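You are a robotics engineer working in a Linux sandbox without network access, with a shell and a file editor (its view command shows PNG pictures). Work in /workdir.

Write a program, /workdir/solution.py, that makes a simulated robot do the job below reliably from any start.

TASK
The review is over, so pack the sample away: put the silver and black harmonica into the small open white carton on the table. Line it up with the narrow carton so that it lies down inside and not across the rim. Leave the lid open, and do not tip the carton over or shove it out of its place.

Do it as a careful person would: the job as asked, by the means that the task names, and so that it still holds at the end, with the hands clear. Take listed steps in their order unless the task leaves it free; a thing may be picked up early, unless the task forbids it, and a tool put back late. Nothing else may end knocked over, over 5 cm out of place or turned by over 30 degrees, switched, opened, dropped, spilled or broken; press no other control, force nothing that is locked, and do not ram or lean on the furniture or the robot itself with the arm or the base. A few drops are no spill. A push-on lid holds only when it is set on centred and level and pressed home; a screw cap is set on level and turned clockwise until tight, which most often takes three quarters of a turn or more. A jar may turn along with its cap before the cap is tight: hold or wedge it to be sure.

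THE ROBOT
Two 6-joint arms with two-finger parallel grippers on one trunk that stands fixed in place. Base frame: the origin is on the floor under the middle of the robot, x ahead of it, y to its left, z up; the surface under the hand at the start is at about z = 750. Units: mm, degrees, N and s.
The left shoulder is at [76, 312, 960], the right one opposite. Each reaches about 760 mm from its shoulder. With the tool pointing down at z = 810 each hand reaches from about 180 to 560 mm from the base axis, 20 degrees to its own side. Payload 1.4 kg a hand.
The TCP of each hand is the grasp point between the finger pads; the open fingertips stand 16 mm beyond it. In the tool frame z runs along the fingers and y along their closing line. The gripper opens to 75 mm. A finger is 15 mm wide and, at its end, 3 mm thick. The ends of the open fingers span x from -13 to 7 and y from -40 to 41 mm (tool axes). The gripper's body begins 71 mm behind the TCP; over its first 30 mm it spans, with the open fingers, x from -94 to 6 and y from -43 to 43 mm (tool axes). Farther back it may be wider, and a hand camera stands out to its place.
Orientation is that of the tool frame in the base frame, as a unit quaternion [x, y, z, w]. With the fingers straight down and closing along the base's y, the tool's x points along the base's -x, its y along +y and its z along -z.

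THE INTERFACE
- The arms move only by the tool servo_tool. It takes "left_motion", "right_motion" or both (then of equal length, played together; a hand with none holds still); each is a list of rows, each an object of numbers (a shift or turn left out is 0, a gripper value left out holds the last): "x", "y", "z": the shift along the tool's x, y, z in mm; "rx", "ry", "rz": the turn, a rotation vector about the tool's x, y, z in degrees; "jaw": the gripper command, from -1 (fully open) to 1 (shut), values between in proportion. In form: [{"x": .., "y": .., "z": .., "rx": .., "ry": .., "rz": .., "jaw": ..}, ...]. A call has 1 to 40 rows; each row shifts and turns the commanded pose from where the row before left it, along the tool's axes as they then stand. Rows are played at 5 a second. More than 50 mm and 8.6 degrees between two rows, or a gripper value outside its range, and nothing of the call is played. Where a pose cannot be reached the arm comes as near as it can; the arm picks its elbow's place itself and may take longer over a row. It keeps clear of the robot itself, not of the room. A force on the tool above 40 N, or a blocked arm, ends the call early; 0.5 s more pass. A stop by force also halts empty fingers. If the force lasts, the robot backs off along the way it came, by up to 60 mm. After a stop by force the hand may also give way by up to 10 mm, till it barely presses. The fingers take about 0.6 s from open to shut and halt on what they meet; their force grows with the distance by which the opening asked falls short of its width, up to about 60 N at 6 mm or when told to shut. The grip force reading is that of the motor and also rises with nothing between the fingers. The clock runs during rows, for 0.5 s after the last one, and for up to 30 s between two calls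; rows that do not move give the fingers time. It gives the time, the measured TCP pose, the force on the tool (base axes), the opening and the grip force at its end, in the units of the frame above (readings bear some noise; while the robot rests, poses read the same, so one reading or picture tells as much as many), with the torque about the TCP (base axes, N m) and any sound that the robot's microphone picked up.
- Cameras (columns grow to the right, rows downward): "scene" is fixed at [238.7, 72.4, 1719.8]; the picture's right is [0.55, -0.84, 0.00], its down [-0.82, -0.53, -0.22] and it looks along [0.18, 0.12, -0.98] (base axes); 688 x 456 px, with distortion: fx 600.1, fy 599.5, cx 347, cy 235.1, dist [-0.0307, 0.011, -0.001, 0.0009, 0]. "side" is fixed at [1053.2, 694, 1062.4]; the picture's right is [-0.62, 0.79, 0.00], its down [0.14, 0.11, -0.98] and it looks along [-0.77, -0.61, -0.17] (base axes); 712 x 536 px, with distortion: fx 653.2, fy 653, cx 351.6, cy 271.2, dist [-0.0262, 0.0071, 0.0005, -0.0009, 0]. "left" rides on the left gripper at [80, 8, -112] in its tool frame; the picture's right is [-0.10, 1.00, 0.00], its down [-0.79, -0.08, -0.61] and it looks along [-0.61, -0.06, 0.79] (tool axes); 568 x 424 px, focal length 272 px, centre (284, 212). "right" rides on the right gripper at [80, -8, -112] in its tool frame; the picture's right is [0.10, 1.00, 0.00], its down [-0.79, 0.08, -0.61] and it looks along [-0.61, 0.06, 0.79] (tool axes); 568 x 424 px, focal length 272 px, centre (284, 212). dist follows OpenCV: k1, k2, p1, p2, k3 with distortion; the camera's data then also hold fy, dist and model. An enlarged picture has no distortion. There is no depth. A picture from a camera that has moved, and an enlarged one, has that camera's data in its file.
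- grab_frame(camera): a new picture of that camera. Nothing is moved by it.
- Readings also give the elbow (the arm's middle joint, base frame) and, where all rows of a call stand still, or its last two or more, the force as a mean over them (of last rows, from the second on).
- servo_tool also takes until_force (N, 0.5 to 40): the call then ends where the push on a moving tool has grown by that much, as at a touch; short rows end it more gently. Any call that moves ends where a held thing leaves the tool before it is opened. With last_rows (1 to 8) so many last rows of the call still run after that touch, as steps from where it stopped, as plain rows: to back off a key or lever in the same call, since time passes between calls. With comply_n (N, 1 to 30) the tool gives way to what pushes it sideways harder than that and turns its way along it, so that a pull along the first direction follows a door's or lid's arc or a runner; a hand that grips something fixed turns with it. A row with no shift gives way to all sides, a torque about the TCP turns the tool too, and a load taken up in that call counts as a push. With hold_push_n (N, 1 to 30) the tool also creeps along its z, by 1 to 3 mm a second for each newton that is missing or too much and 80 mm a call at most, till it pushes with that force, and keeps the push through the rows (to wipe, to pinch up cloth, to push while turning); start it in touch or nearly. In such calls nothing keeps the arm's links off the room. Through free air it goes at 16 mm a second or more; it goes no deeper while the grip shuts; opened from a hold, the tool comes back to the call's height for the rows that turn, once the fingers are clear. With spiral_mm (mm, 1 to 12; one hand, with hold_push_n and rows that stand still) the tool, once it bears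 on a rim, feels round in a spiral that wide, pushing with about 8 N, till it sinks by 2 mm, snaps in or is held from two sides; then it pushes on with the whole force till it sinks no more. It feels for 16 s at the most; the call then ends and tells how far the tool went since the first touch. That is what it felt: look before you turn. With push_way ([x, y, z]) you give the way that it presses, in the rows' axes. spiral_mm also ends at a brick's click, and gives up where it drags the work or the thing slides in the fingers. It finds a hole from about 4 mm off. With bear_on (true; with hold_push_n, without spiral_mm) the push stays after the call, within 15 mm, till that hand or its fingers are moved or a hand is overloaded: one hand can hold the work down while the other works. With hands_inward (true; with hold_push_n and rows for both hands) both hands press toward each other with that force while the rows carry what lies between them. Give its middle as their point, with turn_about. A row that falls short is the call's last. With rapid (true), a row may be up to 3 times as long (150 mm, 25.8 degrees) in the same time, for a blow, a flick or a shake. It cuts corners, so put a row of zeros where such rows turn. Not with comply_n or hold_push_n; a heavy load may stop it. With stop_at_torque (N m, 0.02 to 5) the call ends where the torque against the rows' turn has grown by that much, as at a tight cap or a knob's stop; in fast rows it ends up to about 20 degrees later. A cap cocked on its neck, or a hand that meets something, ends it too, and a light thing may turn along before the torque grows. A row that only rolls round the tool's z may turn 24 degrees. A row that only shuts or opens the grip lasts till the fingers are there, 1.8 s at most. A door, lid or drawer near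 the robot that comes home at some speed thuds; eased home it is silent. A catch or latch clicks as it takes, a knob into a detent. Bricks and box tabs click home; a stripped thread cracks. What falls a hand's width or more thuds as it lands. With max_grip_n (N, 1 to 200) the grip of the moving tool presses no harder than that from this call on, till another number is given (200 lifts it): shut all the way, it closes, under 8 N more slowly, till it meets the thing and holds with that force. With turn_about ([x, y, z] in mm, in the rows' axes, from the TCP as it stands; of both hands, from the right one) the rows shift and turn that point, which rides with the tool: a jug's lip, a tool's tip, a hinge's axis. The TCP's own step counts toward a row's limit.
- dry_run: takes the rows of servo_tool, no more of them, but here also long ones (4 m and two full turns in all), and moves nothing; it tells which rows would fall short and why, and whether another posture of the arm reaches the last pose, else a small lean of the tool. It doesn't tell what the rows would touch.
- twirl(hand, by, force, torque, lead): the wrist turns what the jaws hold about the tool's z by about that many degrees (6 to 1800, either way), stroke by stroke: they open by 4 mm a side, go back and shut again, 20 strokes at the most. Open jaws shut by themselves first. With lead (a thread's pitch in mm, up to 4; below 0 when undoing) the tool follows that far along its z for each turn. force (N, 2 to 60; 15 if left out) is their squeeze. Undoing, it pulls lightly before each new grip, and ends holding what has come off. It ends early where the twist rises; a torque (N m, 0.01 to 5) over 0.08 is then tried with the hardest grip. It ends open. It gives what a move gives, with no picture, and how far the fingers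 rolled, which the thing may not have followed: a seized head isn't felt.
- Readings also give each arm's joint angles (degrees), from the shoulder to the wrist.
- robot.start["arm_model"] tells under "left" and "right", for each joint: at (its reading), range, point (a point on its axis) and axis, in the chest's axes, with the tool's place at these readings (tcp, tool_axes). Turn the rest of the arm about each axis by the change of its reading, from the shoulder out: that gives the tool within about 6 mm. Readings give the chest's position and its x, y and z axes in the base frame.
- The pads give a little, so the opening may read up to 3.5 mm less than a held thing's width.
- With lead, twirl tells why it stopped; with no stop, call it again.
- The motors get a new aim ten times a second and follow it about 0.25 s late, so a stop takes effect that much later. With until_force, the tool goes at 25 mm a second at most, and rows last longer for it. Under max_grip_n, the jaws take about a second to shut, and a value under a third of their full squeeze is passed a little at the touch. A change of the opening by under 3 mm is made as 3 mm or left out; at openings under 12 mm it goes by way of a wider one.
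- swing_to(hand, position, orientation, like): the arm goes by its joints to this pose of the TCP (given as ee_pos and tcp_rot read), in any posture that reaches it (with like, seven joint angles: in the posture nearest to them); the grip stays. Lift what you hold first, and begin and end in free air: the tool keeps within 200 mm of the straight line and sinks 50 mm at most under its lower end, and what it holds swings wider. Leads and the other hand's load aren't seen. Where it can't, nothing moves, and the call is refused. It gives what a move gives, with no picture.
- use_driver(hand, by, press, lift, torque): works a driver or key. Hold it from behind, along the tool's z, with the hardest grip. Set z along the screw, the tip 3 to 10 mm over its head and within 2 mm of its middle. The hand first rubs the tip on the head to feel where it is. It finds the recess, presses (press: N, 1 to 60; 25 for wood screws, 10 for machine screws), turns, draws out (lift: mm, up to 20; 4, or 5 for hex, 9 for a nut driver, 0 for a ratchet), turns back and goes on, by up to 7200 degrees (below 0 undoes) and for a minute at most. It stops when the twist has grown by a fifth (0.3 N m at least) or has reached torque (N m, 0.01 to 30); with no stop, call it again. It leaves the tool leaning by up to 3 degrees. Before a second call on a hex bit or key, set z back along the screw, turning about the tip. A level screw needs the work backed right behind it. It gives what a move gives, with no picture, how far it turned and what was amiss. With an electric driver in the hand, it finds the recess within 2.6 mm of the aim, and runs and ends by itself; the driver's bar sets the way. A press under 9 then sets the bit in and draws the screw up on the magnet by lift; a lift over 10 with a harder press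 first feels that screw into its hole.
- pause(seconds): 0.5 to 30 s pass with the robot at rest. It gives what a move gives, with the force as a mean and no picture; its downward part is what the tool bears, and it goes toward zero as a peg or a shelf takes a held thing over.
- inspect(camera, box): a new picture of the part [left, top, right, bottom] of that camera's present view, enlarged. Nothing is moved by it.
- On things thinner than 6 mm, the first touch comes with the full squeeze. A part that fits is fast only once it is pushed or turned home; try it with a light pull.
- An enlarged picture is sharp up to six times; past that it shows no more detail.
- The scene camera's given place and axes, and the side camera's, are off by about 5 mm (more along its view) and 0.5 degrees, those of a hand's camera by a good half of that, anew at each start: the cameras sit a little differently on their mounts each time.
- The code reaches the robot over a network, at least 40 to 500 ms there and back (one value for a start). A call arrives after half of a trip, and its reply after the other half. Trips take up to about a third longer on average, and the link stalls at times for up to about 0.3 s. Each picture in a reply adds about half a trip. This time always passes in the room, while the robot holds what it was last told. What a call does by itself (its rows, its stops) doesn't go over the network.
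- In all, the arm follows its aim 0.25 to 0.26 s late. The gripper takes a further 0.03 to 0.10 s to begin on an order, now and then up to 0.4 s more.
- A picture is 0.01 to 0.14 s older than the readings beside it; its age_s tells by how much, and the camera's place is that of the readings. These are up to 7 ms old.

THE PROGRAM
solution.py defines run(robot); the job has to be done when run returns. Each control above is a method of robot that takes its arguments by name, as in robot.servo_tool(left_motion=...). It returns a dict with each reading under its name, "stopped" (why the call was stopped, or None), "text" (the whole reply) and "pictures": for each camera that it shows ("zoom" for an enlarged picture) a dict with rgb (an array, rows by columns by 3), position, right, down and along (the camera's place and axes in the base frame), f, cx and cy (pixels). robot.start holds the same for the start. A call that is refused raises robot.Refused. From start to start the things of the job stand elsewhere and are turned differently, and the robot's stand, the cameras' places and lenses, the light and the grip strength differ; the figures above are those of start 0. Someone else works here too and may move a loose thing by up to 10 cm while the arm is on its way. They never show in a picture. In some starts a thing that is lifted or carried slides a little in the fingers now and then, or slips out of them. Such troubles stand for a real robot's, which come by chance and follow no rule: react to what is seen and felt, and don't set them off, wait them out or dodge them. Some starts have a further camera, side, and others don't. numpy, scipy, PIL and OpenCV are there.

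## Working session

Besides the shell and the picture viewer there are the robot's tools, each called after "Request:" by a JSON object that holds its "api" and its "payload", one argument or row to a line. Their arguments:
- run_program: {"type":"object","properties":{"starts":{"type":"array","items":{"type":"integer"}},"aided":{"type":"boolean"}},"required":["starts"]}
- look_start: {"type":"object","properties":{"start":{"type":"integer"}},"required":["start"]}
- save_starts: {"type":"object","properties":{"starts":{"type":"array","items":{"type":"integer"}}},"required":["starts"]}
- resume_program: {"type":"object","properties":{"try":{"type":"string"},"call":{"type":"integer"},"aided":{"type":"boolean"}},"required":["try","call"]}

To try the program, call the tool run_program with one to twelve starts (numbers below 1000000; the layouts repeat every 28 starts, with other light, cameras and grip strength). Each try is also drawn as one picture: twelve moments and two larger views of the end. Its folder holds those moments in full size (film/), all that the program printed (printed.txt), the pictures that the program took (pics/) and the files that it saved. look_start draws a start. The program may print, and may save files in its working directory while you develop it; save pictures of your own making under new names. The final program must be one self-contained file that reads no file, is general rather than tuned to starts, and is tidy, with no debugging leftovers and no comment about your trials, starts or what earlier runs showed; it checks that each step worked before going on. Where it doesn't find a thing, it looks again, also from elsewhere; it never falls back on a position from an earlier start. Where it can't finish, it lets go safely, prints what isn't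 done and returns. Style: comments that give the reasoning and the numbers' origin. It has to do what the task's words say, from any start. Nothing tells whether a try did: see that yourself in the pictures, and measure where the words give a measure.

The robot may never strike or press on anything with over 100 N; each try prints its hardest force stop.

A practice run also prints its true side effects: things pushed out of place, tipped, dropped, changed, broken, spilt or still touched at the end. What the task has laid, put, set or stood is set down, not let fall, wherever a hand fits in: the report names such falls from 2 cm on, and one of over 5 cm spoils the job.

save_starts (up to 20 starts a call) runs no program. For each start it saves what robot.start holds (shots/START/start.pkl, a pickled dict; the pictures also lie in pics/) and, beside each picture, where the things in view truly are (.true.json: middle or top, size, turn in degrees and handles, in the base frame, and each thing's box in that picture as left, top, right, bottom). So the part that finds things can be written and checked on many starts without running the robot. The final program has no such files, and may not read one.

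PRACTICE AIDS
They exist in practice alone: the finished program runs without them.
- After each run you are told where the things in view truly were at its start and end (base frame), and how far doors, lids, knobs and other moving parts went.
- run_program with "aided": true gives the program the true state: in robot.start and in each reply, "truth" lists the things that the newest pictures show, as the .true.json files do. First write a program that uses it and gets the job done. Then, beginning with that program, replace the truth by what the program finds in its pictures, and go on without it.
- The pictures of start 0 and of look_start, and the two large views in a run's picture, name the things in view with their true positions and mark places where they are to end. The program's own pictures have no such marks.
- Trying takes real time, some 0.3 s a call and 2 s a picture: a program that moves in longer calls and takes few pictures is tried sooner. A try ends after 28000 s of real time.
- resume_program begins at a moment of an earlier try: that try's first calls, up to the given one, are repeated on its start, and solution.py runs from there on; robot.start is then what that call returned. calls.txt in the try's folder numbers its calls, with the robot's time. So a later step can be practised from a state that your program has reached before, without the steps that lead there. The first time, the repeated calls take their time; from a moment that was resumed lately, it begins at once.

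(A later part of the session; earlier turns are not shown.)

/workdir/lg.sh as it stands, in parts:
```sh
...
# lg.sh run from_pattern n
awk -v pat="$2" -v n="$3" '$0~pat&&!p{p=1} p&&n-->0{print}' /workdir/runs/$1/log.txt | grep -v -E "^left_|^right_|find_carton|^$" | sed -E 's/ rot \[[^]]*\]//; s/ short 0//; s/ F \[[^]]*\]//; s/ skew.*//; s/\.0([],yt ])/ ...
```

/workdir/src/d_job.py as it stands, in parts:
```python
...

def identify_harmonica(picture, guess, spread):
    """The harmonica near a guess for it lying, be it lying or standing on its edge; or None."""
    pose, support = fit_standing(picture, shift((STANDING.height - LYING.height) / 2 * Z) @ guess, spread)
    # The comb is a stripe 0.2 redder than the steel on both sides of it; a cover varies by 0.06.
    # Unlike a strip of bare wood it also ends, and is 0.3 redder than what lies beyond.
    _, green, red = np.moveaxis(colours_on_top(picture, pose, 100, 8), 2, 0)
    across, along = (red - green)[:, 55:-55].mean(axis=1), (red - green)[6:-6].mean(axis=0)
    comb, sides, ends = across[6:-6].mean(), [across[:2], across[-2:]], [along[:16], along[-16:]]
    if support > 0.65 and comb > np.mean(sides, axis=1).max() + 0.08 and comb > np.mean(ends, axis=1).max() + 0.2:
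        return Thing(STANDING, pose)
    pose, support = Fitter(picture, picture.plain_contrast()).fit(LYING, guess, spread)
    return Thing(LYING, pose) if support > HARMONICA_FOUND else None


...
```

Request:
{"api": "run_program", "payload": {
  "starts": [91,41,74],
  "aided": true
}}

```text
start 91: the program ran to its end; ended at 95 s after 53 calls; force stops 0; side effects: none; picture: runs/025_start91/film.png
truly, at the start (base frame, mm): harmonica middle [600.0, 130.0, 761.0], turned -90.0 degrees; carton middle [550.0, -53.0, 765.0], turned -26.0 degrees; small carton lid middle [530.0, -93.0, 797.0], turned to 140.0 degrees (shut 0.0, open 150.0); scale power button middle [494.0, -304.0, 768.0], slid to -0.0 (shut 0.0, open 2.0); tare button middle [494.0, -396.0, 768.0], slid to -0.0 (shut 0.0, open 2.0); digital scale middle [550.0, -350.0, 760.0], turned -90.0 degrees
truly, at the end (base frame, mm): harmonica middle [549.0, -55.0, 763.0], turned -28.0 degrees; carton middle [551.0, -55.0, 765.0], turned -27.0 degrees; scale power button middle [494.0, -304.0, 768.0], slid to -0.0 (shut 0.0, open 2.0); tare button middle [494.0, -396.0, 768.0], slid to -0.0 (shut 0.0, open 2.0); calliper slider middle [483.0, -494.0, 757.0], slid to 12.0 (shut 0.0, open 145.0); digital scale middle [550.0, -350.0, 760.0], turned -90.0 degrees; video light middle [171.0, 779.0, 879.0], turned -90.0 degrees; digital calliper middle [474.0, -551.0, 754.0], turned -90.0 degrees; small carton lid middle [531.0, -95.0, 797.0], turned to 140.3 degrees (shut 0.0, open 150.0)
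truly, parts that move: small carton lid turns from 0 (shut) to 150 (open) degrees: 140 at the start, 140 to 140.3 on the way, 140.3 at the end; scale power button slides from 0 (shut) to 2 (open) mm: -0 at the start, -0 to -0 on the way, -0 at the end; tare button slides from 0 (shut) to 2 (open) mm: -0 at the start, -0 to -0 on the way, -0 at the end; calliper slider slides from 0 (shut) to 145 (open) mm: 12 at the start, 12 to 12 on the way, 12 at the end; turntable button slides from 0 (shut) to 2 (open) mm: -0 at the start, -0 to -0 on the way, -0 at the end
DROP 35 H[591.0, 3.0, 761.0]y-19.0t180 C[551.0, -56.0, 765.0]y-27.0t0
Setback: dropped on purpose.
The harmonica lies in the carton.

start 41: the program ran to its end; ended at 43 s after 25 calls; force stops 0; side effects: carton lid was changed; picture: runs/025_start41/film.png
truly, at the start (base frame, mm): harmonica middle [600.0, 30.0, 761.0], turned -90.0 degrees; carton middle [550.0, -153.0, 765.0], turned -26.0 degrees; video light middle [171.0, 679.0, 879.0], turned -90.0 degrees; battery pack middle [114.0, 609.0, 1001.0], turned -90.0 degrees; small carton lid middle [530.0, -193.0, 797.0], turned to 140.0 degrees (shut 0.0, open 150.0); scale power button middle [494.0, -404.0, 768.0], slid to -0.0 (shut 0.0, open 2.0)
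truly, at the end (base frame, mm): harmonica middle [559.0, -143.0, 767.0], turned 155.0 degrees; carton middle [550.0, -152.0, 765.0], turned -25.0 degrees; video light middle [171.0, 679.0, 879.0], turned -90.0 degrees; battery pack middle [114.0, 609.0, 1001.0], turned -90.0 degrees; scale power button middle [494.0, -404.0, 768.0], slid to -0.0 (shut 0.0, open 2.0); small carton lid middle [531.0, -195.0, 794.0], turned to 150.0 degrees (shut 0.0, open 150.0); tare button middle [494.0, -496.0, 768.0], slid to -0.0 (shut 0.0, open 2.0); digital scale middle [550.0, -450.0, 760.0], turned -90.0 degrees; calliper slider middle [483.0, -594.0, 757.0], slid to 12.0 (shut 0.0, open 145.0)
truly, parts that move: small carton lid turns from 0 (shut) to 150 (open) degrees: 140 at the start, 140 to 150 on the way, 150 at the end; scale power button slides from 0 (shut) to 2 (open) mm: -0 at the start, -0 to -0 on the way, -0 at the end; tare button slides from 0 (shut) to 2 (open) mm: -0 at the start, -0 to -0 on the way, -0 at the end; calliper slider slides from 0 (shut) to 145 (open) mm: 12 at the start, 12 to 12 on the way, 12 at the end; video light switch turns from 8 (shut) to -8 (open) degrees: -8 at the start, -8 to -8 on the way, -8 at the end
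DROP 25 H[559.0, -143.0, 767.0]y155.0t90 C[550.0, -152.0, 765.0]y-25.0t0
Setback: dropped on purpose.
The harmonica lies in the carton, though on its edge.

start 74: the program ran to its end; ended at 259 s after 137 calls; force stops 0; side effects: carton was pushed out of place; carton lid was changed; picture: runs/025_start74/film.png
truly, at the start (base frame, mm): harmonica middle [600.0, 30.0, 761.0], turned -90.0 degrees; carton middle [550.0, -153.0, 765.0], turned -26.0 degrees; small carton lid middle [530.0, -193.0, 797.0], turned to 140.0 degrees (shut 0.0, open 150.0); scale power button middle [494.0, -404.0, 768.0], slid to -0.0 (shut 0.0, open 2.0); digital scale middle [550.0, -450.0, 760.0], turned -90.0 degrees; tare button middle [494.0, -496.0, 768.0], slid to -0.0 (shut 0.0, open 2.0); pocket clip middle [673.0, -198.0, 752.0], turned -94.0 degrees; zip bag middle [680.0, -203.0, 754.0], its own corners [[665.0, -169.0, 752.0], [657.0, -231.0, 754.0], [697.0, -235.0, 755.0], [703.0, -173.0, 755.0]], 100% lying open; clip screw middle [689.0, -184.0, 752.0], turned -62.0 degrees; clip screw middle [690.0, -192.0, 752.0], turned 13.0 degrees
truly, at the end (base frame, mm): harmonica middle [594.0, 19.0, 763.0], turned -7.0 degrees; carton middle [595.0, 18.0, 765.0], turned -6.0 degrees; video light middle [171.0, 679.0, 879.0], turned -90.0 degrees; scale power button middle [494.0, -404.0, 768.0], slid to -0.0 (shut 0.0, open 2.0); tare button middle [494.0, -496.0, 768.0], slid to -0.0 (shut 0.0, open 2.0); digital scale middle [550.0, -450.0, 760.0], turned -90.0 degrees; calliper slider middle [483.0, -594.0, 757.0], slid to 12.0 (shut 0.0, open 145.0)
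truly, parts that move: small carton lid turns from 0 (shut) to 150 (open) degrees: 140 at the start, 139.4 to 150 on the way, 150 at the end; scale power button slides from 0 (shut) to 2 (open) mm: -0 at the start, -0 to -0 on the way, -0 at the end; tare button slides from 0 (shut) to 2 (open) mm: -0 at the start, -0 to -0 on the way, -0 at the end; calliper slider slides from 0 (shut) to 145 (open) mm: 12 at the start, 12 to 12 on the way, 12 at the end; turntable button slides from 0 (shut) to 2 (open) mm: -0 at the start, -0 to -0 on the way, -0 at the end
DROP 30 H[567.0, -108.0, 765.0]y-35.0t90 C[553.0, -152.0, 765.0]y-24.0t0
Setback: dropped on purpose.
Setback: the carton is no longer where it was seen.
Setback: the left arm was stopped: stopped in row 5 (left hand): the held thing left the tool; the commanded pose is now the measured one.
The harmonica lies in the carton.
```

```bash
cd /workdir && f(){ sed -E 's/ rot \[[^]]*\]//; s/ short 0//; s/ F \[[^]]*\]//; s/ skew.*//; s/ d \[[^]]*\]//; s/\.0([],yt ])/\1/g; s/ +/ /g; s/\[ /[/g; s/_harmonica//; s/ at \[[^]]*\] yaw \S+//; s/ tips \[[^]]*\]//' | cut -c1-105; }; grep -v -E "find_carton|^$" runs/025_start41/log.txt | sed -n '/set_gap 0/,$p' | grep -v "^seat" | f | head -16; echo; awk '/^DROP/{p=1} p' runs/025_start74/log.txt | grep -v -E "find_carton|^$|^seat|park|inf" | f | sed -n '4,32p'
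```

```text
[13] set_gap 0 -> 29.3 f 32.4
[14] t25 take right to [601.5 37.7 819.3] miss [-2.8 -0.7 -5.3] gap 28.8
[15] fit9 see_load H sup 0.71 H[600, 32, 795]y-89t10 C[550, -153, 765]y-26t0
[16] t31 carry right to [575.2 -85.9 824.4] miss [0.2 0.8 -1.3] gap 28.8
[17] fit10 see_load H sup 0.71 H[572, -81, 805]y153t12 C[550, -153, 765]y-26t0
[18] fit11 see_carton 140 sup 0.95 H[572, -81, 805]y153t12 C[550, -153, 765]y-26t0
[19] t34 _c right to [571.1 -135. 823.3] miss [-1.2 0.4 -0.4] gap 28.8
[20] set_gap 45 -> 44.8 f 0.1
DROP 25 H[559, -143, 767]y155t90 C[550, -152, 765]y-25t0
SETBACK dropped on purpose
PRINT Setback: dropped on purpose.
[22] t39 park right to [568.3 -134.3 881. ] miss [1.7 -0.2 3.6] gap 44.8
[23] t42 park right to [260.1 -320.9 1000.1] miss [-4.8 -0. -2.1] gap 74.9
LID 145 sup 0.95
[25] fit16 look_inside S sup 0.88 H[559, -143, 767]y155t90 C[550, -152, 765]y-25t0
PRINT The harmonica lies in the carton, though on its edge.

LID 140 sup 0.95
LID 140 sup 0.95
[26] fit16 find S sup 0.87 H[567, -108, 765]y-35t90 C[553, -152, 765]y-24t0
plan left cost 28.3 yaw -35 pitch 35 roll -27
plan right cost 18.3 yaw -35 pitch 20 roll 6
[27] t50 approach right to [539.6 -98.3 861.2] miss [-2.8 -1.1 -2.3] gap 41.0
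[28] fit17 spot S sup 0.88 H[567, -108, 765]y-35t90 C[553, -152, 765]y-24t0
plan right cost 17.4 yaw -38 pitch 20 roll 6
[29] t53 approach right to [575.6 -119.1 807.3] miss [0.2 0.4 -0.1] gap 41.0
[30] fit18 see S sup 0.86 H[567, -108, 765]y-35t90 C[553, -152, 765]y-24t0
[31] t55 descend right to [576.2 -117. 798.8] miss [1. 2.1 3.1] gap 41.0
[32] t57 descend right to [576.2 -117. 787.8] miss [-2.1 -0.3 -1.3] gap 41.0
[33] fit19 see S sup 0.82 H[567, -108, 765]y-35t90 C[553, -152, 765]y-24t0
DESCEND miss [-0.8 -2. -0.9]
[34] set_gap 0 -> 23 f 34.1
[35] t66 take right to [574. -117.9 799.7] miss [-3.3 -1.2 -3.3] gap 22.4
[36] t67 carry right to [570.7 -119.1 826.4] miss [0.8 0.2 -1.4] gap 22.4
[37] t71 carry right to [598.3 5.8 823.7] miss [-1. -1.1 -0.2] gap 22.4
[38] t72 carry right to [598.3 5.8 793.7] miss [5.3 5.3 20.8] gap 22.4
[39] t76 lay_flat right to [598.3 5.8 778.7] miss [8.3 9.8 33.9] gap 22.4
[40] set_gap 31 -> 30.8 f 0.6
[41] t80 lay_flat right to [581.9 -9.3 805.3] miss [-0.9 0.2 -4.7] gap 30.5
[49] fit36 find S sup 0.55 H[601, 94, 761]y11t180 C[595, 2, 775]y-5t26
[49] fit37 find H sup 0.97 H[601, 94, 761]y11t180 C[595, 2, 775]y-5t26
[53] t107 views left to [387.7 70.6 970. ] miss [-3.7 0.4 -5.8] gap 74.5
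[56] t121 views left to [458.5 265.1 970. ] miss [-5.4 1. 2.3] gap 74.5
plan left cost 2.4 yaw 11 pitch 45 roll 0
plan right cost 4.9 yaw 11 pitch 45 roll 9
[59] t131 approach left to [529.6 87.5 836.4] miss [7.2 -7.4 3.3] gap 41.6
```

```bash
cd /workdir; ls; wc -l src/*; cat build.sh; cat src/a_base.py
```

```text
__pycache__
build.sh
ed.py
err.py
explore.py
explore2.py
kin.py
lg.sh
mont.py
pics
plotq.py
runs
shape.py
shape2.py
shots
show.py
showm.py
solution.py
src
start0
summ.py
t_col.py
t_edge.py
t_err.py
t_fing.py
t_fing2.py
t_fing3.py
t_first.py
t_first2.py
t_first3.py
t_hand.py
t_id.py
t_in.pkl
t_in.py
t_lean.py
t_lid.py
t_off.py
t_pat.py
t_pat2.py
t_plan.py
t_scene.py
t_shape.py
t_tips.py
t_ver.py
tab.py
tips.py
vis.py
   99 src/a_base.py
  340 src/b_vision.py
  228 src/c_arm.py
  494 src/d_job.py
  116 src/z_dev.py
 1277 total
#!/bin/bash
cd /workdir; cat src/a_base.py src/b_vision.py src/c_arm.py src/d_job.py > solution.py
[ "$1" = dev ] && cat src/z_dev.py >> solution.py && echo "_PROBE=0; _DROP=[]; _STOP=0; _SKIP=0; $2" >> solution.py
python3 -m py_compile solution.py && wc -l solution.py
"""Pack the harmonica into the open carton.

The scene camera finds both things roughly. A planner then picks the arm and the
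lean of the hand that reach both. Near each thing, its outline is fitted to the
hand camera's picture, which gives its pose relative to the fingers whatever the
error of the arm's readings. The harmonica is carried low, lowered between the
walls, and let go with a small opening. A last look from above decides whether
the job is done; if it is not, the job begins anew from what is seen.

Poses are 4 x 4 matrices in the base frame as the arm reads it; mm and degrees.
"""
import contextlib
import itertools

import cv2
import numpy as np
from scipy.spatial import ConvexHull
from scipy.spatial.transform import Rotation

X, Y, Z = np.eye(3)

TABLE_Z = 751.0  # the stated 750 plus the cloth; the hand camera refines it

# The things, as measured in enlarged pictures.
HARMONICA = np.array([102.0, 27.5, 21.0])  # length, width, height
CARTON = np.array([140.0, 50.0, 27.5])     # outside length, width, height
WALL = FLOOR = 2.0
LID, FLAP = 50.0, 13.4

# The hand, in the tool frame. The fingers are wedges that end in a blunt point.
FULL_GAP = 75.0
TIP = np.array([7.0, 0.0, 16.0])  # midway between the fingertips' lower corners
TIP_THICKNESS, TAPER = 3.0, 0.19  # mm, and mm more for each mm up the finger


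class Setback(Exception):
    """A step did not work out; the job goes on from a new look at the table."""


# ---------------------------------------------------------------- geometry

def turn(axis, degrees):
    """Pose (or array of poses) that turns about an axis through the origin."""
    degrees = np.asarray(degrees, float)
    vectors = np.radians(degrees).reshape(-1, 1) * axis
    pose = np.tile(np.eye(4), degrees.shape + (1, 1))
    pose[..., :3, :3] = Rotation.from_rotvec(vectors).as_matrix().reshape(degrees.shape + (3, 3))
    return pose


def shift(vector):
    """Pose (or array of poses) that only shifts."""
    vector = np.asarray(vector, float)
    pose = np.tile(np.eye(4), vector.shape[:-1] + (1, 1))
    pose[..., :3, 3] = vector
    return pose


def apply(pose, points):
    return points @ np.swapaxes(pose[..., :3, :3], -1, -2) + pose[..., None, :3, 3]


def nudged(pose, steps):
    """The pose after steps of (shift, rotation vector) along its own axes."""
    steps = np.asarray(steps, float)
    change = shift(steps[..., :3])
    change[..., :3, :3] = Rotation.from_rotvec(steps[..., 3:], degrees=True).as_matrix()
    return pose @ change


def step_between(start, end):
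    """The inverse of nudged: the step that leads from one pose to the other."""
    change = np.linalg.inv(start) @ end
    return np.r_[change[:3, 3], Rotation.from_matrix(change[:3, :3]).as_rotvec(degrees=True)]


def on_table(x, y, yaw, height=0.0):
    return shift([x, y, TABLE_Z + height]) @ turn(Z, yaw)


def yaw_of(pose):
    return np.degrees(np.arctan2(pose[1, 0], pose[0, 0]))


def flat(pose):
    """The pose with its tilt taken out."""
    return shift(pose[:3, 3]) @ turn(Z, yaw_of(pose))


def grid(*values):
    """All combinations of the values, as one array for each of them."""
    return [axis.ravel().astype(float) for axis in np.meshgrid(*values, indexing="ij")]


def mirrored(*corners):
    """The corners with all their mirror images in the three axis planes."""
    signs = np.array(list(itertools.product((-1, 1), repeat=3)))
    return np.concatenate([signs * corner for corner in corners]).astype(float)
```

```bash
cd /workdir; cat src/b_vision.py
```

```text
# ------------------------------------------------------------------ shapes

def along_edges(edges, spacing=3.0):
    """Points along 3D edges, each with the piece of edge that it stands for."""
    points, pieces = [], []
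    for a, b in edges:
        count = max(1, round(np.linalg.norm(b - a) / spacing))
        points.append(a + np.outer((np.arange(count) + 0.5) / count, b - a))
        pieces.append(np.tile((b - a) / count, (count, 1)))
    return np.concatenate(points), np.concatenate(pieces)


class LyingShape:
    """Hull of the harmonica's comb and two domed covers; origin in the middle, x along it."""

    height = HARMONICA[2]
    corners = mirrored((51, 10.8, 4), (50, 11.6, 4), (49, 10.8, 7.4),
                       (38, 12.6, 8.0), (38, 11.5, 9.7), (38, 7, 10.5))
    hull = ConvexHull(corners)

    def outline(self, eye):
        # Only the silhouette is used: the covers mirror, so inner edges wander.
        facing = self.hull.equations @ np.r_[eye, 1] > 0
        edges = [np.delete(self.hull.simplices[face], k)
                 for face in np.flatnonzero(facing)
                 for k, other in enumerate(self.hull.neighbors[face]) if not facing[other]]
        return along_edges(self.corners[np.array(edges)], spacing=2.5)


class StandingShape:
    """The harmonica on its edge. The covers then mirror the cloth; only the comb shows well."""

    height = HARMONICA[1]
    corners = LyingShape.corners[:, [0, 2, 1]]

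    def outline(self, eye):
        top = np.array([(-51, -4.5, 13), (51, -4.5, 13), (51, 4.5, 13), (-51, 4.5, 13)])
        edges = list(zip(top, np.roll(top, 1, axis=0)))
        for a, b in (top[[0, 3]], top[[1, 2]]):
            if eye[0] / a[0] > 1:  # this end faces the eye
                edges += [(a, a - 26 * Z), (b, b - 26 * Z), (a - 26 * Z, b - 26 * Z)]
        return along_edges(edges, spacing=2.0)


class CartonShape:
    """Walls, lid and tuck flap; origin under the middle, x along it, hinge at -y."""

    def __init__(self, lid_angle):
        self.lid_angle = lid_angle
        length, width, height = CARTON
        cos, sin = np.cos(np.radians(lid_angle)), np.sin(np.radians(lid_angle))
        corner = np.array([-length / 2, -width / 2, 0])
        hinge = corner + height * Z + 1.2 * X
        lid, flap = LID * np.array([0, cos, sin]), FLAP * np.array([0, sin, -cos])
        # Each panel is a corner and its two sides. Lid and flap are a little shorter than the walls.
        self.panels = np.array([
            (corner, length * X, height * Z), (corner + width * Y, length * X, height * Z),
            (corner, width * Y, height * Z), (corner + length * X, width * Y, height * Z),
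            (hinge, (length - 2.4) * X, lid), (hinge + lid + 5 * X, (length - 12.4) * X, flap)])
        edges = [(o + v, o + u + v) for o, u, v in self.panels] + [(o, o + u) for o, u, v in self.panels[:4]]
        for o, u, v in self.panels[[0, 1, 4]]:
            edges += [(o, o + v), (o + u, o + u + v)]
        self.points, self.pieces = along_edges(edges, spacing=4.0)
        on_rim = np.isclose(self.points[:, 2:], height) & np.isclose(abs(self.points), CARTON / 2)
        self.outward = np.sign(self.points) * on_rim

    def outline(self, eye):
        """The edge points that no panel hides from the eye."""
        rays = eye - self.points
        rays /= np.linalg.norm(rays, axis=1, keepdims=True)
        seen = np.ones(len(rays), bool)
        for o, u, v in self.panels:
            normal = np.cross(u, v)
            distance = (o - self.points) @ normal / (rays @ normal + 1e-9)
            hit = self.points + distance[:, None] * rays - o
            a, b = hit @ u / (u @ u), hit @ v / (v @ v)
            seen &= ~((distance > 1.5) & (abs(a - 0.5) < 0.5) & (abs(b - 0.5) < 0.5))
        # The inner foot of a wall lies under the floor.
        low = self.points[:, 2] < FLOOR
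        inward = np.all(abs(self.points[:, :2] + rays[:, :2]) <= CARTON[:2] / 2, axis=1)
        seen &= ~(low & inward)
        # Of a wall seen from outside, the rim shows 1 mm farther in, against the shaded inside.
        points = self.points - self.outward * ((rays * self.outward).sum(axis=1, keepdims=True) > 0)
        return points[seen], self.pieces[seen]

    def clearances(self, points):
        """Least distance of a set of points from each panel; the last two are lid and flap."""
        gaps = []
        for o, u, v in self.panels:
            offsets = points - o
            nearest = sum(np.clip(offsets @ side / (side @ side), 0, 1)[..., None] * side for side in (u, v))
            gaps.append(np.linalg.norm(offsets - nearest, axis=-1).min(axis=-1))
        return np.stack(gaps, -1)


class FingersShape:
    """The ends of both fingers as the hand's own camera sees them, in the tool frame."""

    def __init__(self, gap):
        # Down the back of a finger, across its tip, and up the far edge of its pad.
        line = np.array([(5.5, 7.05, -10), (5.5, 2.45, 16), (5.5, 0, 16), (-11.2, 0, 10.5), (-19, 0, -4.4)])
        lines = [(line + gap / 2 * Y) * [1, sign, 1] for sign in (-1, 1)]
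        self.edges = [edge for line in lines for edge in zip(line, line[1:])]

    def outline(self, eye):
        return along_edges(self.edges, spacing=1.0)


LYING, STANDING = LyingShape(), StandingShape()


# ---------------------------------------------------------------- pictures

def sample(image, pixels):
    pixels = np.asarray(pixels, np.float32)
    flat = pixels.reshape(len(pixels), -1, 2)
    values = cv2.remap(image, flat[..., 0], flat[..., 1], cv2.INTER_LINEAR,
                       borderMode=cv2.BORDER_REPLICATE)
    return values.reshape(pixels.shape[:-1] + image.shape[2:])


class Picture:
    """A picture without distortion, with its camera."""

    def __init__(self, data):
        self.eye = np.array(data["position"], float)
        self.axes = np.array([data["right"], data["down"], data["along"]], float)
        self.focal, self.centre = data["f"], np.array([data["cx"], data["cy"]])
        self.size = np.array(data["rgb"].shape[1::-1])
        self.hidden = np.zeros(data["rgb"].shape[:2], np.uint8)
        # Logarithms make shade and exposure a matter of the first channel alone:
        # brightness, then green against magenta, then red against blue.
        r, g, b = np.moveaxis(np.log(data["rgb"].astype(np.float32) + 10), 2, 0)
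        colour = np.dstack([(r + g + b) / 3, g - (r + b) / 2, (r - b) / 2])
        self.colour = cv2.GaussianBlur(colour, (0, 0), 0.9)

    def project(self, points):
        local = (points - self.eye) @ self.axes.T
        return self.centre + self.focal * local[..., :2] / np.maximum(local[..., 2:], 5.0)

    def shows(self, pixels):
        inside = np.all((pixels > 3) & (pixels < self.size - 4), axis=-1)
        return inside & (sample(self.hidden, pixels) == 0)

    def hide(self, corners, margin):
        """Leave a convex body, widened by a margin in pixels, out of all fits."""
        hull = cv2.convexHull(self.project(corners).round().astype(np.int32))
        cv2.fillConvexPoly(self.hidden, hull, 255)
        cv2.polylines(self.hidden, [hull], True, 255, 2 * margin + 1)

    def plain_contrast(self):
        """Colour with brightness played down, so that shadows make weak edges."""
        return self.colour * np.float32([0.35, 1.2, 0.8])

    def silhouette_contrast(self, pose):
        """A picture of only 'table or not', for the harmonica expected at this pose."""
        angles, radii = np.meshgrid(np.radians(np.arange(0, 360, 4)), np.arange(30, 95, 5))
        ring = np.stack([radii * np.cos(angles), radii * np.sin(angles), 0 * radii], -1)
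        pixels = self.project(pose[:3, 3] - HARMONICA[2] / 2 * Z + ring.reshape(-1, 3))
        pixels = pixels[self.shows(pixels)]
        if len(pixels) < 50:
            return self.plain_contrast()
        around = sample(self.colour, pixels)
        light, green, _ = np.moveaxis(self.colour, 2, 0)
        usual = np.median(around, axis=0)
        table = (((self.colour - usual) / [0.7, 0.06, 0.09]) ** 2).sum(axis=2) < 1
        # The cloth stays green in deep shade, also where its lit parts are burnt out.
        greenest = np.percentile(around[:, 1], 90)
        table |= (green > max(greenest - 0.075, 0.045)) & (light > usual[0] - 1.15)
        # The covers mirror the cloth in streaks up to 3 mm wide and have white
        # highlights: close the streaks and fill what is enclosed.
        width = 2 * round(2.0 * self.focal / np.linalg.norm(pose[:3, 3] - self.eye)) + 1
        thing = cv2.morphologyEx((~table).astype(np.uint8), cv2.MORPH_CLOSE,
                                 cv2.getStructuringElement(cv2.MORPH_ELLIPSE, (width, width)))
        for hole in cv2.findContours(1 - thing, cv2.RETR_LIST, cv2.CHAIN_APPROX_SIMPLE)[0]:
            if cv2.contourArea(hole) < 60 * width ** 2:
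                cv2.fillPoly(thing, [hole], 1)
        return 0.15 * cv2.GaussianBlur(thing.astype(np.float32), (0, 0), 1.2)[..., None]


# --------------------------------------------------------- fitting a shape

class Fitter:
    """Lays a shape's edges on the edges of a picture."""

    CLEAR_EDGE = 0.025  # contrast per pixel of a plain edge; grain gives about 0.004
    DIRECTIONS = 12

    def __init__(self, picture, contrast):
        self.picture = picture
        self.dx = cv2.Sobel(contrast, cv2.CV_32F, 1, 0, scale=1 / 8).reshape(contrast.shape)
        self.dy = cv2.Sobel(contrast, cv2.CV_32F, 0, 1, scale=1 / 8).reshape(contrast.shape)
        self.rng = np.random.default_rng(0)

    def strength(self, dx, dy, nx, ny):
        """How much more the picture changes across an edge than along it."""
        across = np.sqrt(((dx * nx + dy * ny) ** 2).sum(axis=-1))
        along = np.sqrt(((dx * ny - dy * nx) ** 2).sum(axis=-1))
        return np.maximum(across - along, 0) / self.CLEAR_EDGE

    def edges(self, shape, pose):
        """Visible edge points: in the shape, in the picture, their normals and lengths."""
        points, pieces = shape.outline(np.linalg.solve(pose, np.r_[self.picture.eye, 1])[:3])
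        pixels = self.picture.project(apply(pose, points))
        runs = self.picture.project(apply(pose, points + pieces)) - pixels
        lengths = np.linalg.norm(runs, axis=1) + 1e-6
        normals = runs[:, ::-1] * [1, -1] / lengths[:, None]
        seen = self.picture.shows(pixels)
        return points[seen], pixels[seen], normals[seen], np.minimum(lengths[seen], 8.0)

    def profiles(self, pixels, normals, offsets):
        """Edge strength at offsets across each edge point."""
        lines = pixels[:, None] + offsets[:, None] * normals[:, None]
        nx, ny = normals.T[:, :, None, None]
        strength = self.strength(sample(self.dx, lines), sample(self.dy, lines), nx, ny)
        return strength * self.picture.shows(lines)

    def support(self, shape, pose):
        """The share of the shape's visible edges that the picture has, from 0 to 1."""
        _, pixels, normals, lengths = self.edges(shape, pose)
        if len(pixels) < 15:
            return 0.0
        found = self.profiles(pixels, normals, np.arange(-1.0, 1.5)).max(axis=1)
        return float(np.average(np.minimum(found, 1), weights=lengths))

    def refine(self, shape, pose, guess, spread):
        """Gauss-Newton steps to the nearest edges, held to the guess by its spread."""
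        for reach in (8, 6, 5, 4, 3, 3, 2.5):
            points, pixels, normals, lengths = self.edges(shape, pose)
            if len(points) < 15:
                break
            offsets = np.arange(-reach, reach + 0.1, 0.5)
            profiles = self.profiles(pixels, normals, offsets)
            best = (np.sqrt(profiles) * np.exp(-0.5 * (offsets / reach) ** 2)).argmax(axis=1)
            misses = offsets[best]
            # Errors of the shape are shared by neighbours: 30 px of edge count as one reading.
            trust = np.minimum(profiles[np.arange(len(best)), best], 1) * lengths / 30
            moved = self.picture.project(apply(nudged(pose, 0.1 * np.eye(6)), points))
            slopes = (((moved - pixels) * normals).sum(axis=-1) / 0.1).T
            astray = step_between(guess, pose)
            step = np.zeros(6)
            for _ in range(3):
                weights = trust / (1 + ((misses - slopes @ step) / (0.4 * reach)) ** 2) ** 2
                normal = (slopes.T * weights) @ slopes + np.diag(spread ** -2)
                step = np.linalg.solve(normal, (slopes.T * weights) @ misses - astray / spread ** 2)
            pose = nudged(pose, step)
        return pose

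    def candidates(self, shape, guess, spread):
        """Distinct likely poses, from random poses narrowed down in three rounds."""
        points, pixels, normals, lengths = self.edges(shape, guess)
        if len(points) < 15:
            return []
        chosen = self.rng.choice(len(points), 90, p=lengths / lengths.sum())
        points, normals = points[chosen], normals[chosen]
        angles = np.arange(self.DIRECTIONS) * np.pi / self.DIRECTIONS
        layers = abs(normals @ [np.cos(angles), np.sin(angles)]).argmax(axis=1)
        maps = [np.minimum(self.strength(self.dx, self.dy, np.float32(np.cos(a)), np.float32(np.sin(a))), 1)
                for a in angles]
        steps = self.rng.normal(size=(20000, 6)) * 1.2
        for slack, scatter in ((4, 0.3), (2, 0.12), (1, 0)):
            disc = cv2.getStructuringElement(cv2.MORPH_ELLIPSE, (2 * slack + 1,) * 2)
            wide = np.array([cv2.GaussianBlur(cv2.dilate(m, disc), (0, 0), slack) for m in maps])
            wide[:, self.picture.hidden > 0] = 0.3  # neither for nor against
            pixels = self.picture.project(apply(nudged(guess, steps * spread), points))
            column, row = np.moveaxis(np.clip(pixels, 0, self.picture.size - 1).astype(int), 2, 0)
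            merit = wide[layers, row, column].mean(axis=1) - self.oddness(steps)
            order = np.argsort(-merit)[:200]
            steps, pixels = steps[order], pixels[order]
            if scatter:
                steps = np.repeat(steps, 40, axis=0) + self.rng.normal(size=(8000, 6)) * scatter
        kept = []
        for k in range(len(steps)):
            if all(np.linalg.norm(pixels[k] - pixels[j], axis=1).mean() > 4 for j in kept):
                kept.append(k)
        return list(nudged(guess, steps[kept[:5]] * spread))

    @staticmethod
    def oddness(steps):
        """Price of straying from the guess; steps are in units of its spread."""
        return 0.004 * (steps ** 2).sum(axis=-1)

    def fit(self, shape, guess, spread):
        """Best pose near the guess, and its support.

        spread is the guess's uncertainty: mm along, then degrees about, the shape's axes.
        """
        spread = np.asarray(spread, float)
        poses = [self.refine(shape, pose, guess, spread)
                 for pose in [guess] + self.candidates(shape, guess, spread)]
        pose = max(poses, key=lambda p: self.support(shape, p) - self.oddness(step_between(guess, p) / spread))
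        return pose, self.support(shape, pose)


# ------------------------------------------------------- the view from above

def patches(picture, size, gap, height, brightness):
    """Places (x, y, yaw) where an uncoloured oblong lies on the coloured table, best first.

    Harmonica and carton are grey or white. Against grey, the cloth is 0.12 greener; against
    the cloth, the wood is 0.3 redder. The oblong covers size and ends within gap of it;
    brightness is the range of its log brightness against the cloth's.
    """
    light, green, _ = np.moveaxis(picture.colour, 2, 0)
    cloth = (green > 0.05) & (light > np.median(light))
    usual = np.median(picture.colour[cloth], axis=0) if cloth.any() else np.float32([5.2, 0.12, 0])
    light, green, red = np.moveaxis(picture.colour - usual, 2, 0)
    # The harmonica's comb is red too, but only 8 mm wide.
    width = 2 * round(8 * picture.focal / (picture.eye[2] - TABLE_Z)) + 1
    wood = cv2.morphologyEx(red, cv2.MORPH_OPEN, np.ones((width, width)))
    # Its covers mirror some green, but they are then far darker than cloth that is as green.
    green = green + 0.04 * np.minimum(light, 0)
    ground = np.clip(np.maximum((green + 0.085) / 0.05, (wood - 0.14) / 0.08), 0, 1)
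    layers = np.dstack([ground, light])

    # For each yaw the picture is redrawn as a turned map of the plane at that height.
    cell, middle = 2.5, np.array([550.0, 0.0])
    cells = np.stack(np.meshgrid(*[np.arange(-240, 240)] * 2), -1) * cell
    long, wide, gap = (np.r_[size, gap] / cell).round().astype(int)
    found = []
    for yaw in range(0, 180, 6):
        places = middle + cells @ turn(Z, yaw)[:2, :2].T
        pixels = picture.project(np.dstack([places, np.full(cells.shape[:2], TABLE_Z + height)]))
        plan = sample(layers, pixels)
        inner = cv2.blur(plan, (long, wide))
        flank, end = cv2.blur(plan[..., 0], (long, 3)), cv2.blur(plan[..., 0], (3, wide))
        sides = [np.roll(flank, sign * (wide // 2 + gap), axis=0) for sign in (-1, 1)]
        sides += [np.roll(end, sign * (long // 2 + gap), axis=1) for sign in (-1, 1)]
        # One side may be lost, where the thing lies against another.
        merit = (1 - inner[..., 0]) ** 2 * np.mean(sides, axis=0) ** 2
        merit *= (inner[..., 1] > brightness[0]) & (inner[..., 1] < brightness[1])
        merit *= picture.shows(pixels) & (abs(places[..., 0] - 520) < 270)  # the depth that the arms serve
        peaks = (merit == cv2.dilate(merit, np.ones((15, 15)))) & (merit > 0.2)
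        found += [(m, *place, yaw) for m, place in zip(merit[peaks], places[peaks])]
    kept = []
    for _, x, y, yaw in sorted(found, reverse=True):
        if all(np.hypot(x - other[0], y - other[1]) > 35 for other in kept):
            kept.append((x, y, yaw))
    return kept[:4]
```

```bash
cd /workdir; cat src/c_arm.py
```

```text
# --------------------------------------------------------------- the hands

def finger_points(gap, sign):
    """Points on the edges of one finger's wedge, in the tool frame."""
    z = np.arange(-66, 17, 82 / 14)
    far, thick = (np.interp(z, (-66, -35, -6, 16), sizes) for sizes in ((-46, -28, -12, 1), (25, 14, 7.2, 3)))
    return np.concatenate([np.column_stack(np.broadcast_arrays(x, sign * (gap / 2 + y), z))
                           for x in (far, 7) for y in (0, thick)])


BODY = np.array(list(itertools.product((-94, -44, 6), (-46, 0, 46), (-100, -66))), float)
CAMERA_BOX = np.array([80, 0, -112]) + mirrored((18, 24, 18))


def hand_points(gap):
    return np.concatenate([finger_points(gap, -1), finger_points(gap, 1), BODY, CAMERA_BOX])


# Links of both arms, from robot.start["arm_model"] turned back to zero.
SHOULDER_OUT, UPPER_ARM, WRIST_LINK = 20.0, 264.0, 74.0
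FOREARM = np.array([-60.0, 0.0, 245.1])
WRIST_TO_TCP = np.array([44.0, 0.0, 166.3])
JOINT_LOW = np.array([-140, -88, 2, -88, -88, -118])
JOINT_HIGH = np.array([140, 118, 175, 88, 88, 118])


def pose_for(foot, joints):
    """Forward kinematics; foot is the first joint's axis at shoulder height."""
    pose = shift(foot)
    links = (SHOULDER_OUT * X, UPPER_ARM * Z, FOREARM, WRIST_LINK * Z, 0 * Z, WRIST_TO_TCP)
    for axis, angle, link in zip((Z, Y, Y, Y, X, Z), np.moveaxis(joints, -1, 0), links):
        pose = pose @ turn(axis, angle) @ shift(link)
    return pose


def joints_for(foot, poses):
    """Inverse kinematics: joint angles, and the mm of stretch that are left."""
    axes = poses[..., :3, :3]
    wrist = poses[..., :3, 3] - axes @ WRIST_TO_TCP - foot
    swing = np.arctan2(wrist[..., 1], wrist[..., 0])
    axes = turn(Z, -np.degrees(swing))[..., :3, :3] @ axes
    dip = np.arctan2(axes[..., 0, 2], axes[..., 2, 2]) % (2 * np.pi)
    sideways = -np.arcsin(np.clip(axes[..., 1, 2], -1, 1))
    twist = np.arctan2(axes[..., 1, 0], axes[..., 1, 1])
    out = np.hypot(wrist[..., 0], wrist[..., 1]) - SHOULDER_OUT - WRIST_LINK * np.sin(dip)
    up = wrist[..., 2] - WRIST_LINK * np.cos(dip)
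    span, forearm = np.hypot(out, up), np.linalg.norm(FOREARM)
    bend = np.arccos(np.clip((span ** 2 - UPPER_ARM ** 2 - forearm ** 2) / (2 * UPPER_ARM * forearm), -1, 1))
    shoulder = np.arctan2(out, up) - np.arctan2(forearm * np.sin(bend), UPPER_ARM + forearm * np.cos(bend))
    elbow = bend - np.arctan2(FOREARM[0], FOREARM[2])
    joints = np.stack([swing, shoulder, elbow, dip - shoulder - elbow, sideways, twist], -1)
    return np.degrees(joints), UPPER_ARM + forearm - span


class Arm:
    """One arm, with what has been learnt about its errors.

    Friction leaves each joint short of its command on the side it came from, so the
    command is set ahead by that much. The hand also points a few degrees off its
    reading; skew is that turn about the TCP, and all poses in and out allow for it.
    """

    # Degrees by which the joints trail in slow moves; the shoulder's is 8 mm at the hand.
    FRICTION = np.array([0.18, 0.85, 0.35, 0.2, 0.4, 0.25])
    # Degrees by which they sag under the harmonica, 6 mm at the hand.
    SAG = np.array([0, 0.4, 0.3, 0.1, 0, 0])
    # The last mm of stretch are left unused: with the elbow within 20 degrees of straight,
    # the readings of both place and force become unreliable.
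    RESERVE = 8.0

    def __init__(self, robot, name):
        self.robot, self.name, self.reply = robot, name, robot.start
        points = np.array(robot.start["arm_model"][name]["point"])
        self.foot = np.array(robot.start["chest position"]) + [*points[0, :2], points[1, 2]]
        self.skew = np.eye(3)
        self.camera_error, self.camera_support = np.zeros(3), 0.6  # in the tool frame
        self.loaded = False
        self.command = self.reading
        self.lead = np.array([-self.FRICTION, self.FRICTION])  # for going down, and up, in angle
        self.way = np.zeros(6)                                 # from -1 to 1: how each joint last went

    @property
    def reading(self):
        pose = shift(self.reply[f"{self.name}_ee_pos"])
        pose[:3, :3] = Rotation.from_quat(self.reply[f"{self.name}_tcp_rot"]).as_matrix()
        return pose

    @property
    def pose(self):
        pose = self.reading
        pose[:3, :3] = self.skew @ pose[:3, :3]
        return pose

    @property
    def gap(self):
        return self.reply[f"{self.name}_finger_gap"]

    def solve(self, poses):
        read = np.array(poses)
        read[..., :3, :3] = self.skew.T @ read[..., :3, :3]
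        return joints_for(self.foot, read)

    def strain(self, poses):
        """Cost of being near full stretch or a joint's end; infinite beyond them."""
        joints, stretch = self.solve(poses)
        room = np.minimum(joints - JOINT_LOW, JOINT_HIGH - joints).min(axis=-1)
        cost = (np.maximum(25 - stretch, 0) / 8) ** 2 + (np.maximum(12 - room, 0) / 5) ** 2
        return np.where((stretch > self.RESERVE + 1) & (room > 2.5), cost, np.inf)

    def within_reach(self, pose):
        """The pose, drawn level toward the shoulder if the arm is too short for it."""
        for _ in range(4):
            wrist = apply(pose, -WRIST_TO_TCP[None])[0]
            inward = (self.foot - wrist) * [1, 1, 0]
            pose = shift(inward / np.linalg.norm(inward) * max(self.RESERVE - self.solve(pose)[1], 0)) @ pose
        return pose

    def path(self, start, end, step):
        """Poses from start to end: the TCP goes straight, the hand turns as its joints allow."""
        ends = self.solve(np.array([start, end]))[0]
        count = int(np.ceil(max(np.linalg.norm(end[:3, 3] - start[:3, 3]) / step,
                                abs(ends[1] - ends[0]).max() / 5.5, 1)))
        shares = np.arange(1, count + 1)[:, None] / count
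        poses = pose_for(self.foot, ends[0] + shares * (ends[1] - ends[0]))
        poses[:, :3, :3] = self.skew @ poses[:, :3, :3]
        poses[:, :3, 3] = start[:3, 3] + shares * (end[:3, 3] - start[:3, 3])
        return np.array([self.within_reach(pose) for pose in poses])

    def play(self, rows, **options):
        for first in range(0, len(rows), 40):
            self.reply = self.robot.servo_tool(**{f"{self.name}_motion": rows[first:first + 40]}, **options)
            if self.reply["stopped"]:
                # The command then stays about where the hand is.
                self.command, self.way = self.reading, np.zeros(6)
                raise Setback(f"the {self.name} arm was stopped: {self.reply['stopped']}")

    def move(self, target, step=25.0, gap=None, touching=False):
        """Go to a pose in rows of step mm; touching says that something may hold it up."""
        joints = joints_for(self.foot, self.reading)[0]
        rows = []
        for aim in self.solve(self.path(self.pose, self.within_reach(target), step))[0]:
            self.way = np.clip(self.way + (aim - joints) / 0.08, -1, 1)
            joints = aim
            lead = self.lead.mean(axis=0) + self.way * np.diff(self.lead, axis=0)[0] / 2
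            command = pose_for(self.foot, joints + lead - self.loaded * self.SAG)
            rows += self.rows_to(command)
        rows.append({"x": 0.0})  # time to come to rest
        if gap is not None:
            rows[0]["jaw"] = 1 - 2 * gap / FULL_GAP
        self.play(rows)
        if not touching:
            self.learn_friction(joints)

    def rows_to(self, command):
        """Rows that bring the command to this pose, each within the limits for a row."""
        step = step_between(self.command, command)
        parts = int(max(np.linalg.norm(step[:3]) / 45, np.linalg.norm(step[3:]) / 8)) + 1
        rows = []
        for pose in nudged(self.command, np.outer(np.arange(1, parts + 1) / parts, step)):
            row = step_between(self.command, pose)
            rows.append(dict(zip(("x", "y", "z", "rx", "ry", "rz"), row.tolist())))
            self.command = pose
        return rows

    def learn_friction(self, aim):
        joints = joints_for(self.foot, self.reading)[0]
        shares = np.array([1 - self.way, 1 + self.way]) / 2
        self.lead += 0.9 * shares * np.clip(aim - joints, -1.0, 1.0)
        usual = np.array([-self.FRICTION, self.FRICTION])
        self.lead = np.clip(self.lead, usual - 1.2, usual + 1.2)
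        self.lead[1] = np.maximum(self.lead[1], self.lead[0])
        # A larger difference is no friction: the command is not where it was thought to be.
        trail = joints_for(self.foot, self.command)[0] - joints
        if np.any(abs(trail) > self.FRICTION + 2.5):
            self.command = pose_for(self.foot, joints + (shares * self.lead).sum(axis=0))

    def set_gap(self, gap, **options):
        # The fingers may take 0.5 s to begin and 1 s to shut.
        self.play([{"jaw": 1 - 2 * gap / FULL_GAP}] * 4, **options)

    def park(self):
        """Rise, then draw back in front of the shoulder, out of the scene camera's view."""
        target = shift(self.foot + [200, 0.07 * self.foot[1], 40]) @ turn(Y, 180)
        rise = TABLE_Z + 130 - self.pose[2, 3]
        if rise > 5:
            self.move(shift(rise * Z) @ self.pose, step=12)
        if np.linalg.norm(self.pose[:3, 3] - target[:3, 3]) > 25:
            self.move(target, step=35, gap=FULL_GAP)

    def look(self):
        """A picture from the hand's camera, placed by all that is known, with the hand masked."""
        picture = take_picture(self.robot, self.name)
        tcp = self.pose[:3, 3]
        picture.eye = tcp + self.skew @ (picture.eye - tcp)
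        picture.axes = picture.axes @ self.skew.T
        if not self.loaded:
            # Where the fingers show tells how far the camera sits off its given place.
            # The clearest view of them counts; they are dark, so brightness is enough.
            fitter = Fitter(picture, 0.15 * picture.colour[..., :1])
            fingers, support = fitter.fit(FingersShape(self.gap), self.pose, [4, 3, 5, 0.01, 0.01, 0.01])
            if support > self.camera_support:
                self.camera_error, self.camera_support = -step_between(self.pose, fingers)[:3], support
        picture.eye += self.pose[:3, :3] @ self.camera_error
        for part in (finger_points(self.gap, -1), finger_points(self.gap, 1), BODY):
            picture.hide(apply(self.pose, part), 4)
        return picture

    def level(self, seen, yaw):
        """Learn the skew from a thing that truly lies level at this yaw; returns its pose."""
        level = turn(Z, yaw)
        change = level[:3, :3] @ seen[:3, :3].T
        self.skew = change @ self.skew
        tcp = self.pose[:3, 3]
        level[:3, 3] = tcp + change @ (seen[:3, 3] - tcp)
        return level


def take_picture(robot, camera, around=None):
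    """A camera's whole view, or the part round a place at 2.2 px a mm. Neither is distorted."""
    whole = Picture(robot.start["pictures"][camera]) if around is not None else None
    size = np.array(robot.start["pictures"][camera]["rgb"].shape[1::-1])
    box = [0, 0, *size]
    if around is not None:
        part = size * np.clip(whole.focal / np.linalg.norm(around - whole.eye) / 2.2, 1 / 6, 1)
        corner = np.clip(whole.project(around) - part / 2, 0, size - part)
        box = [*corner, *(corner + part)]
    return Picture(robot.inspect(camera=camera, box=[int(edge) for edge in box])["pictures"]["zoom"])
```

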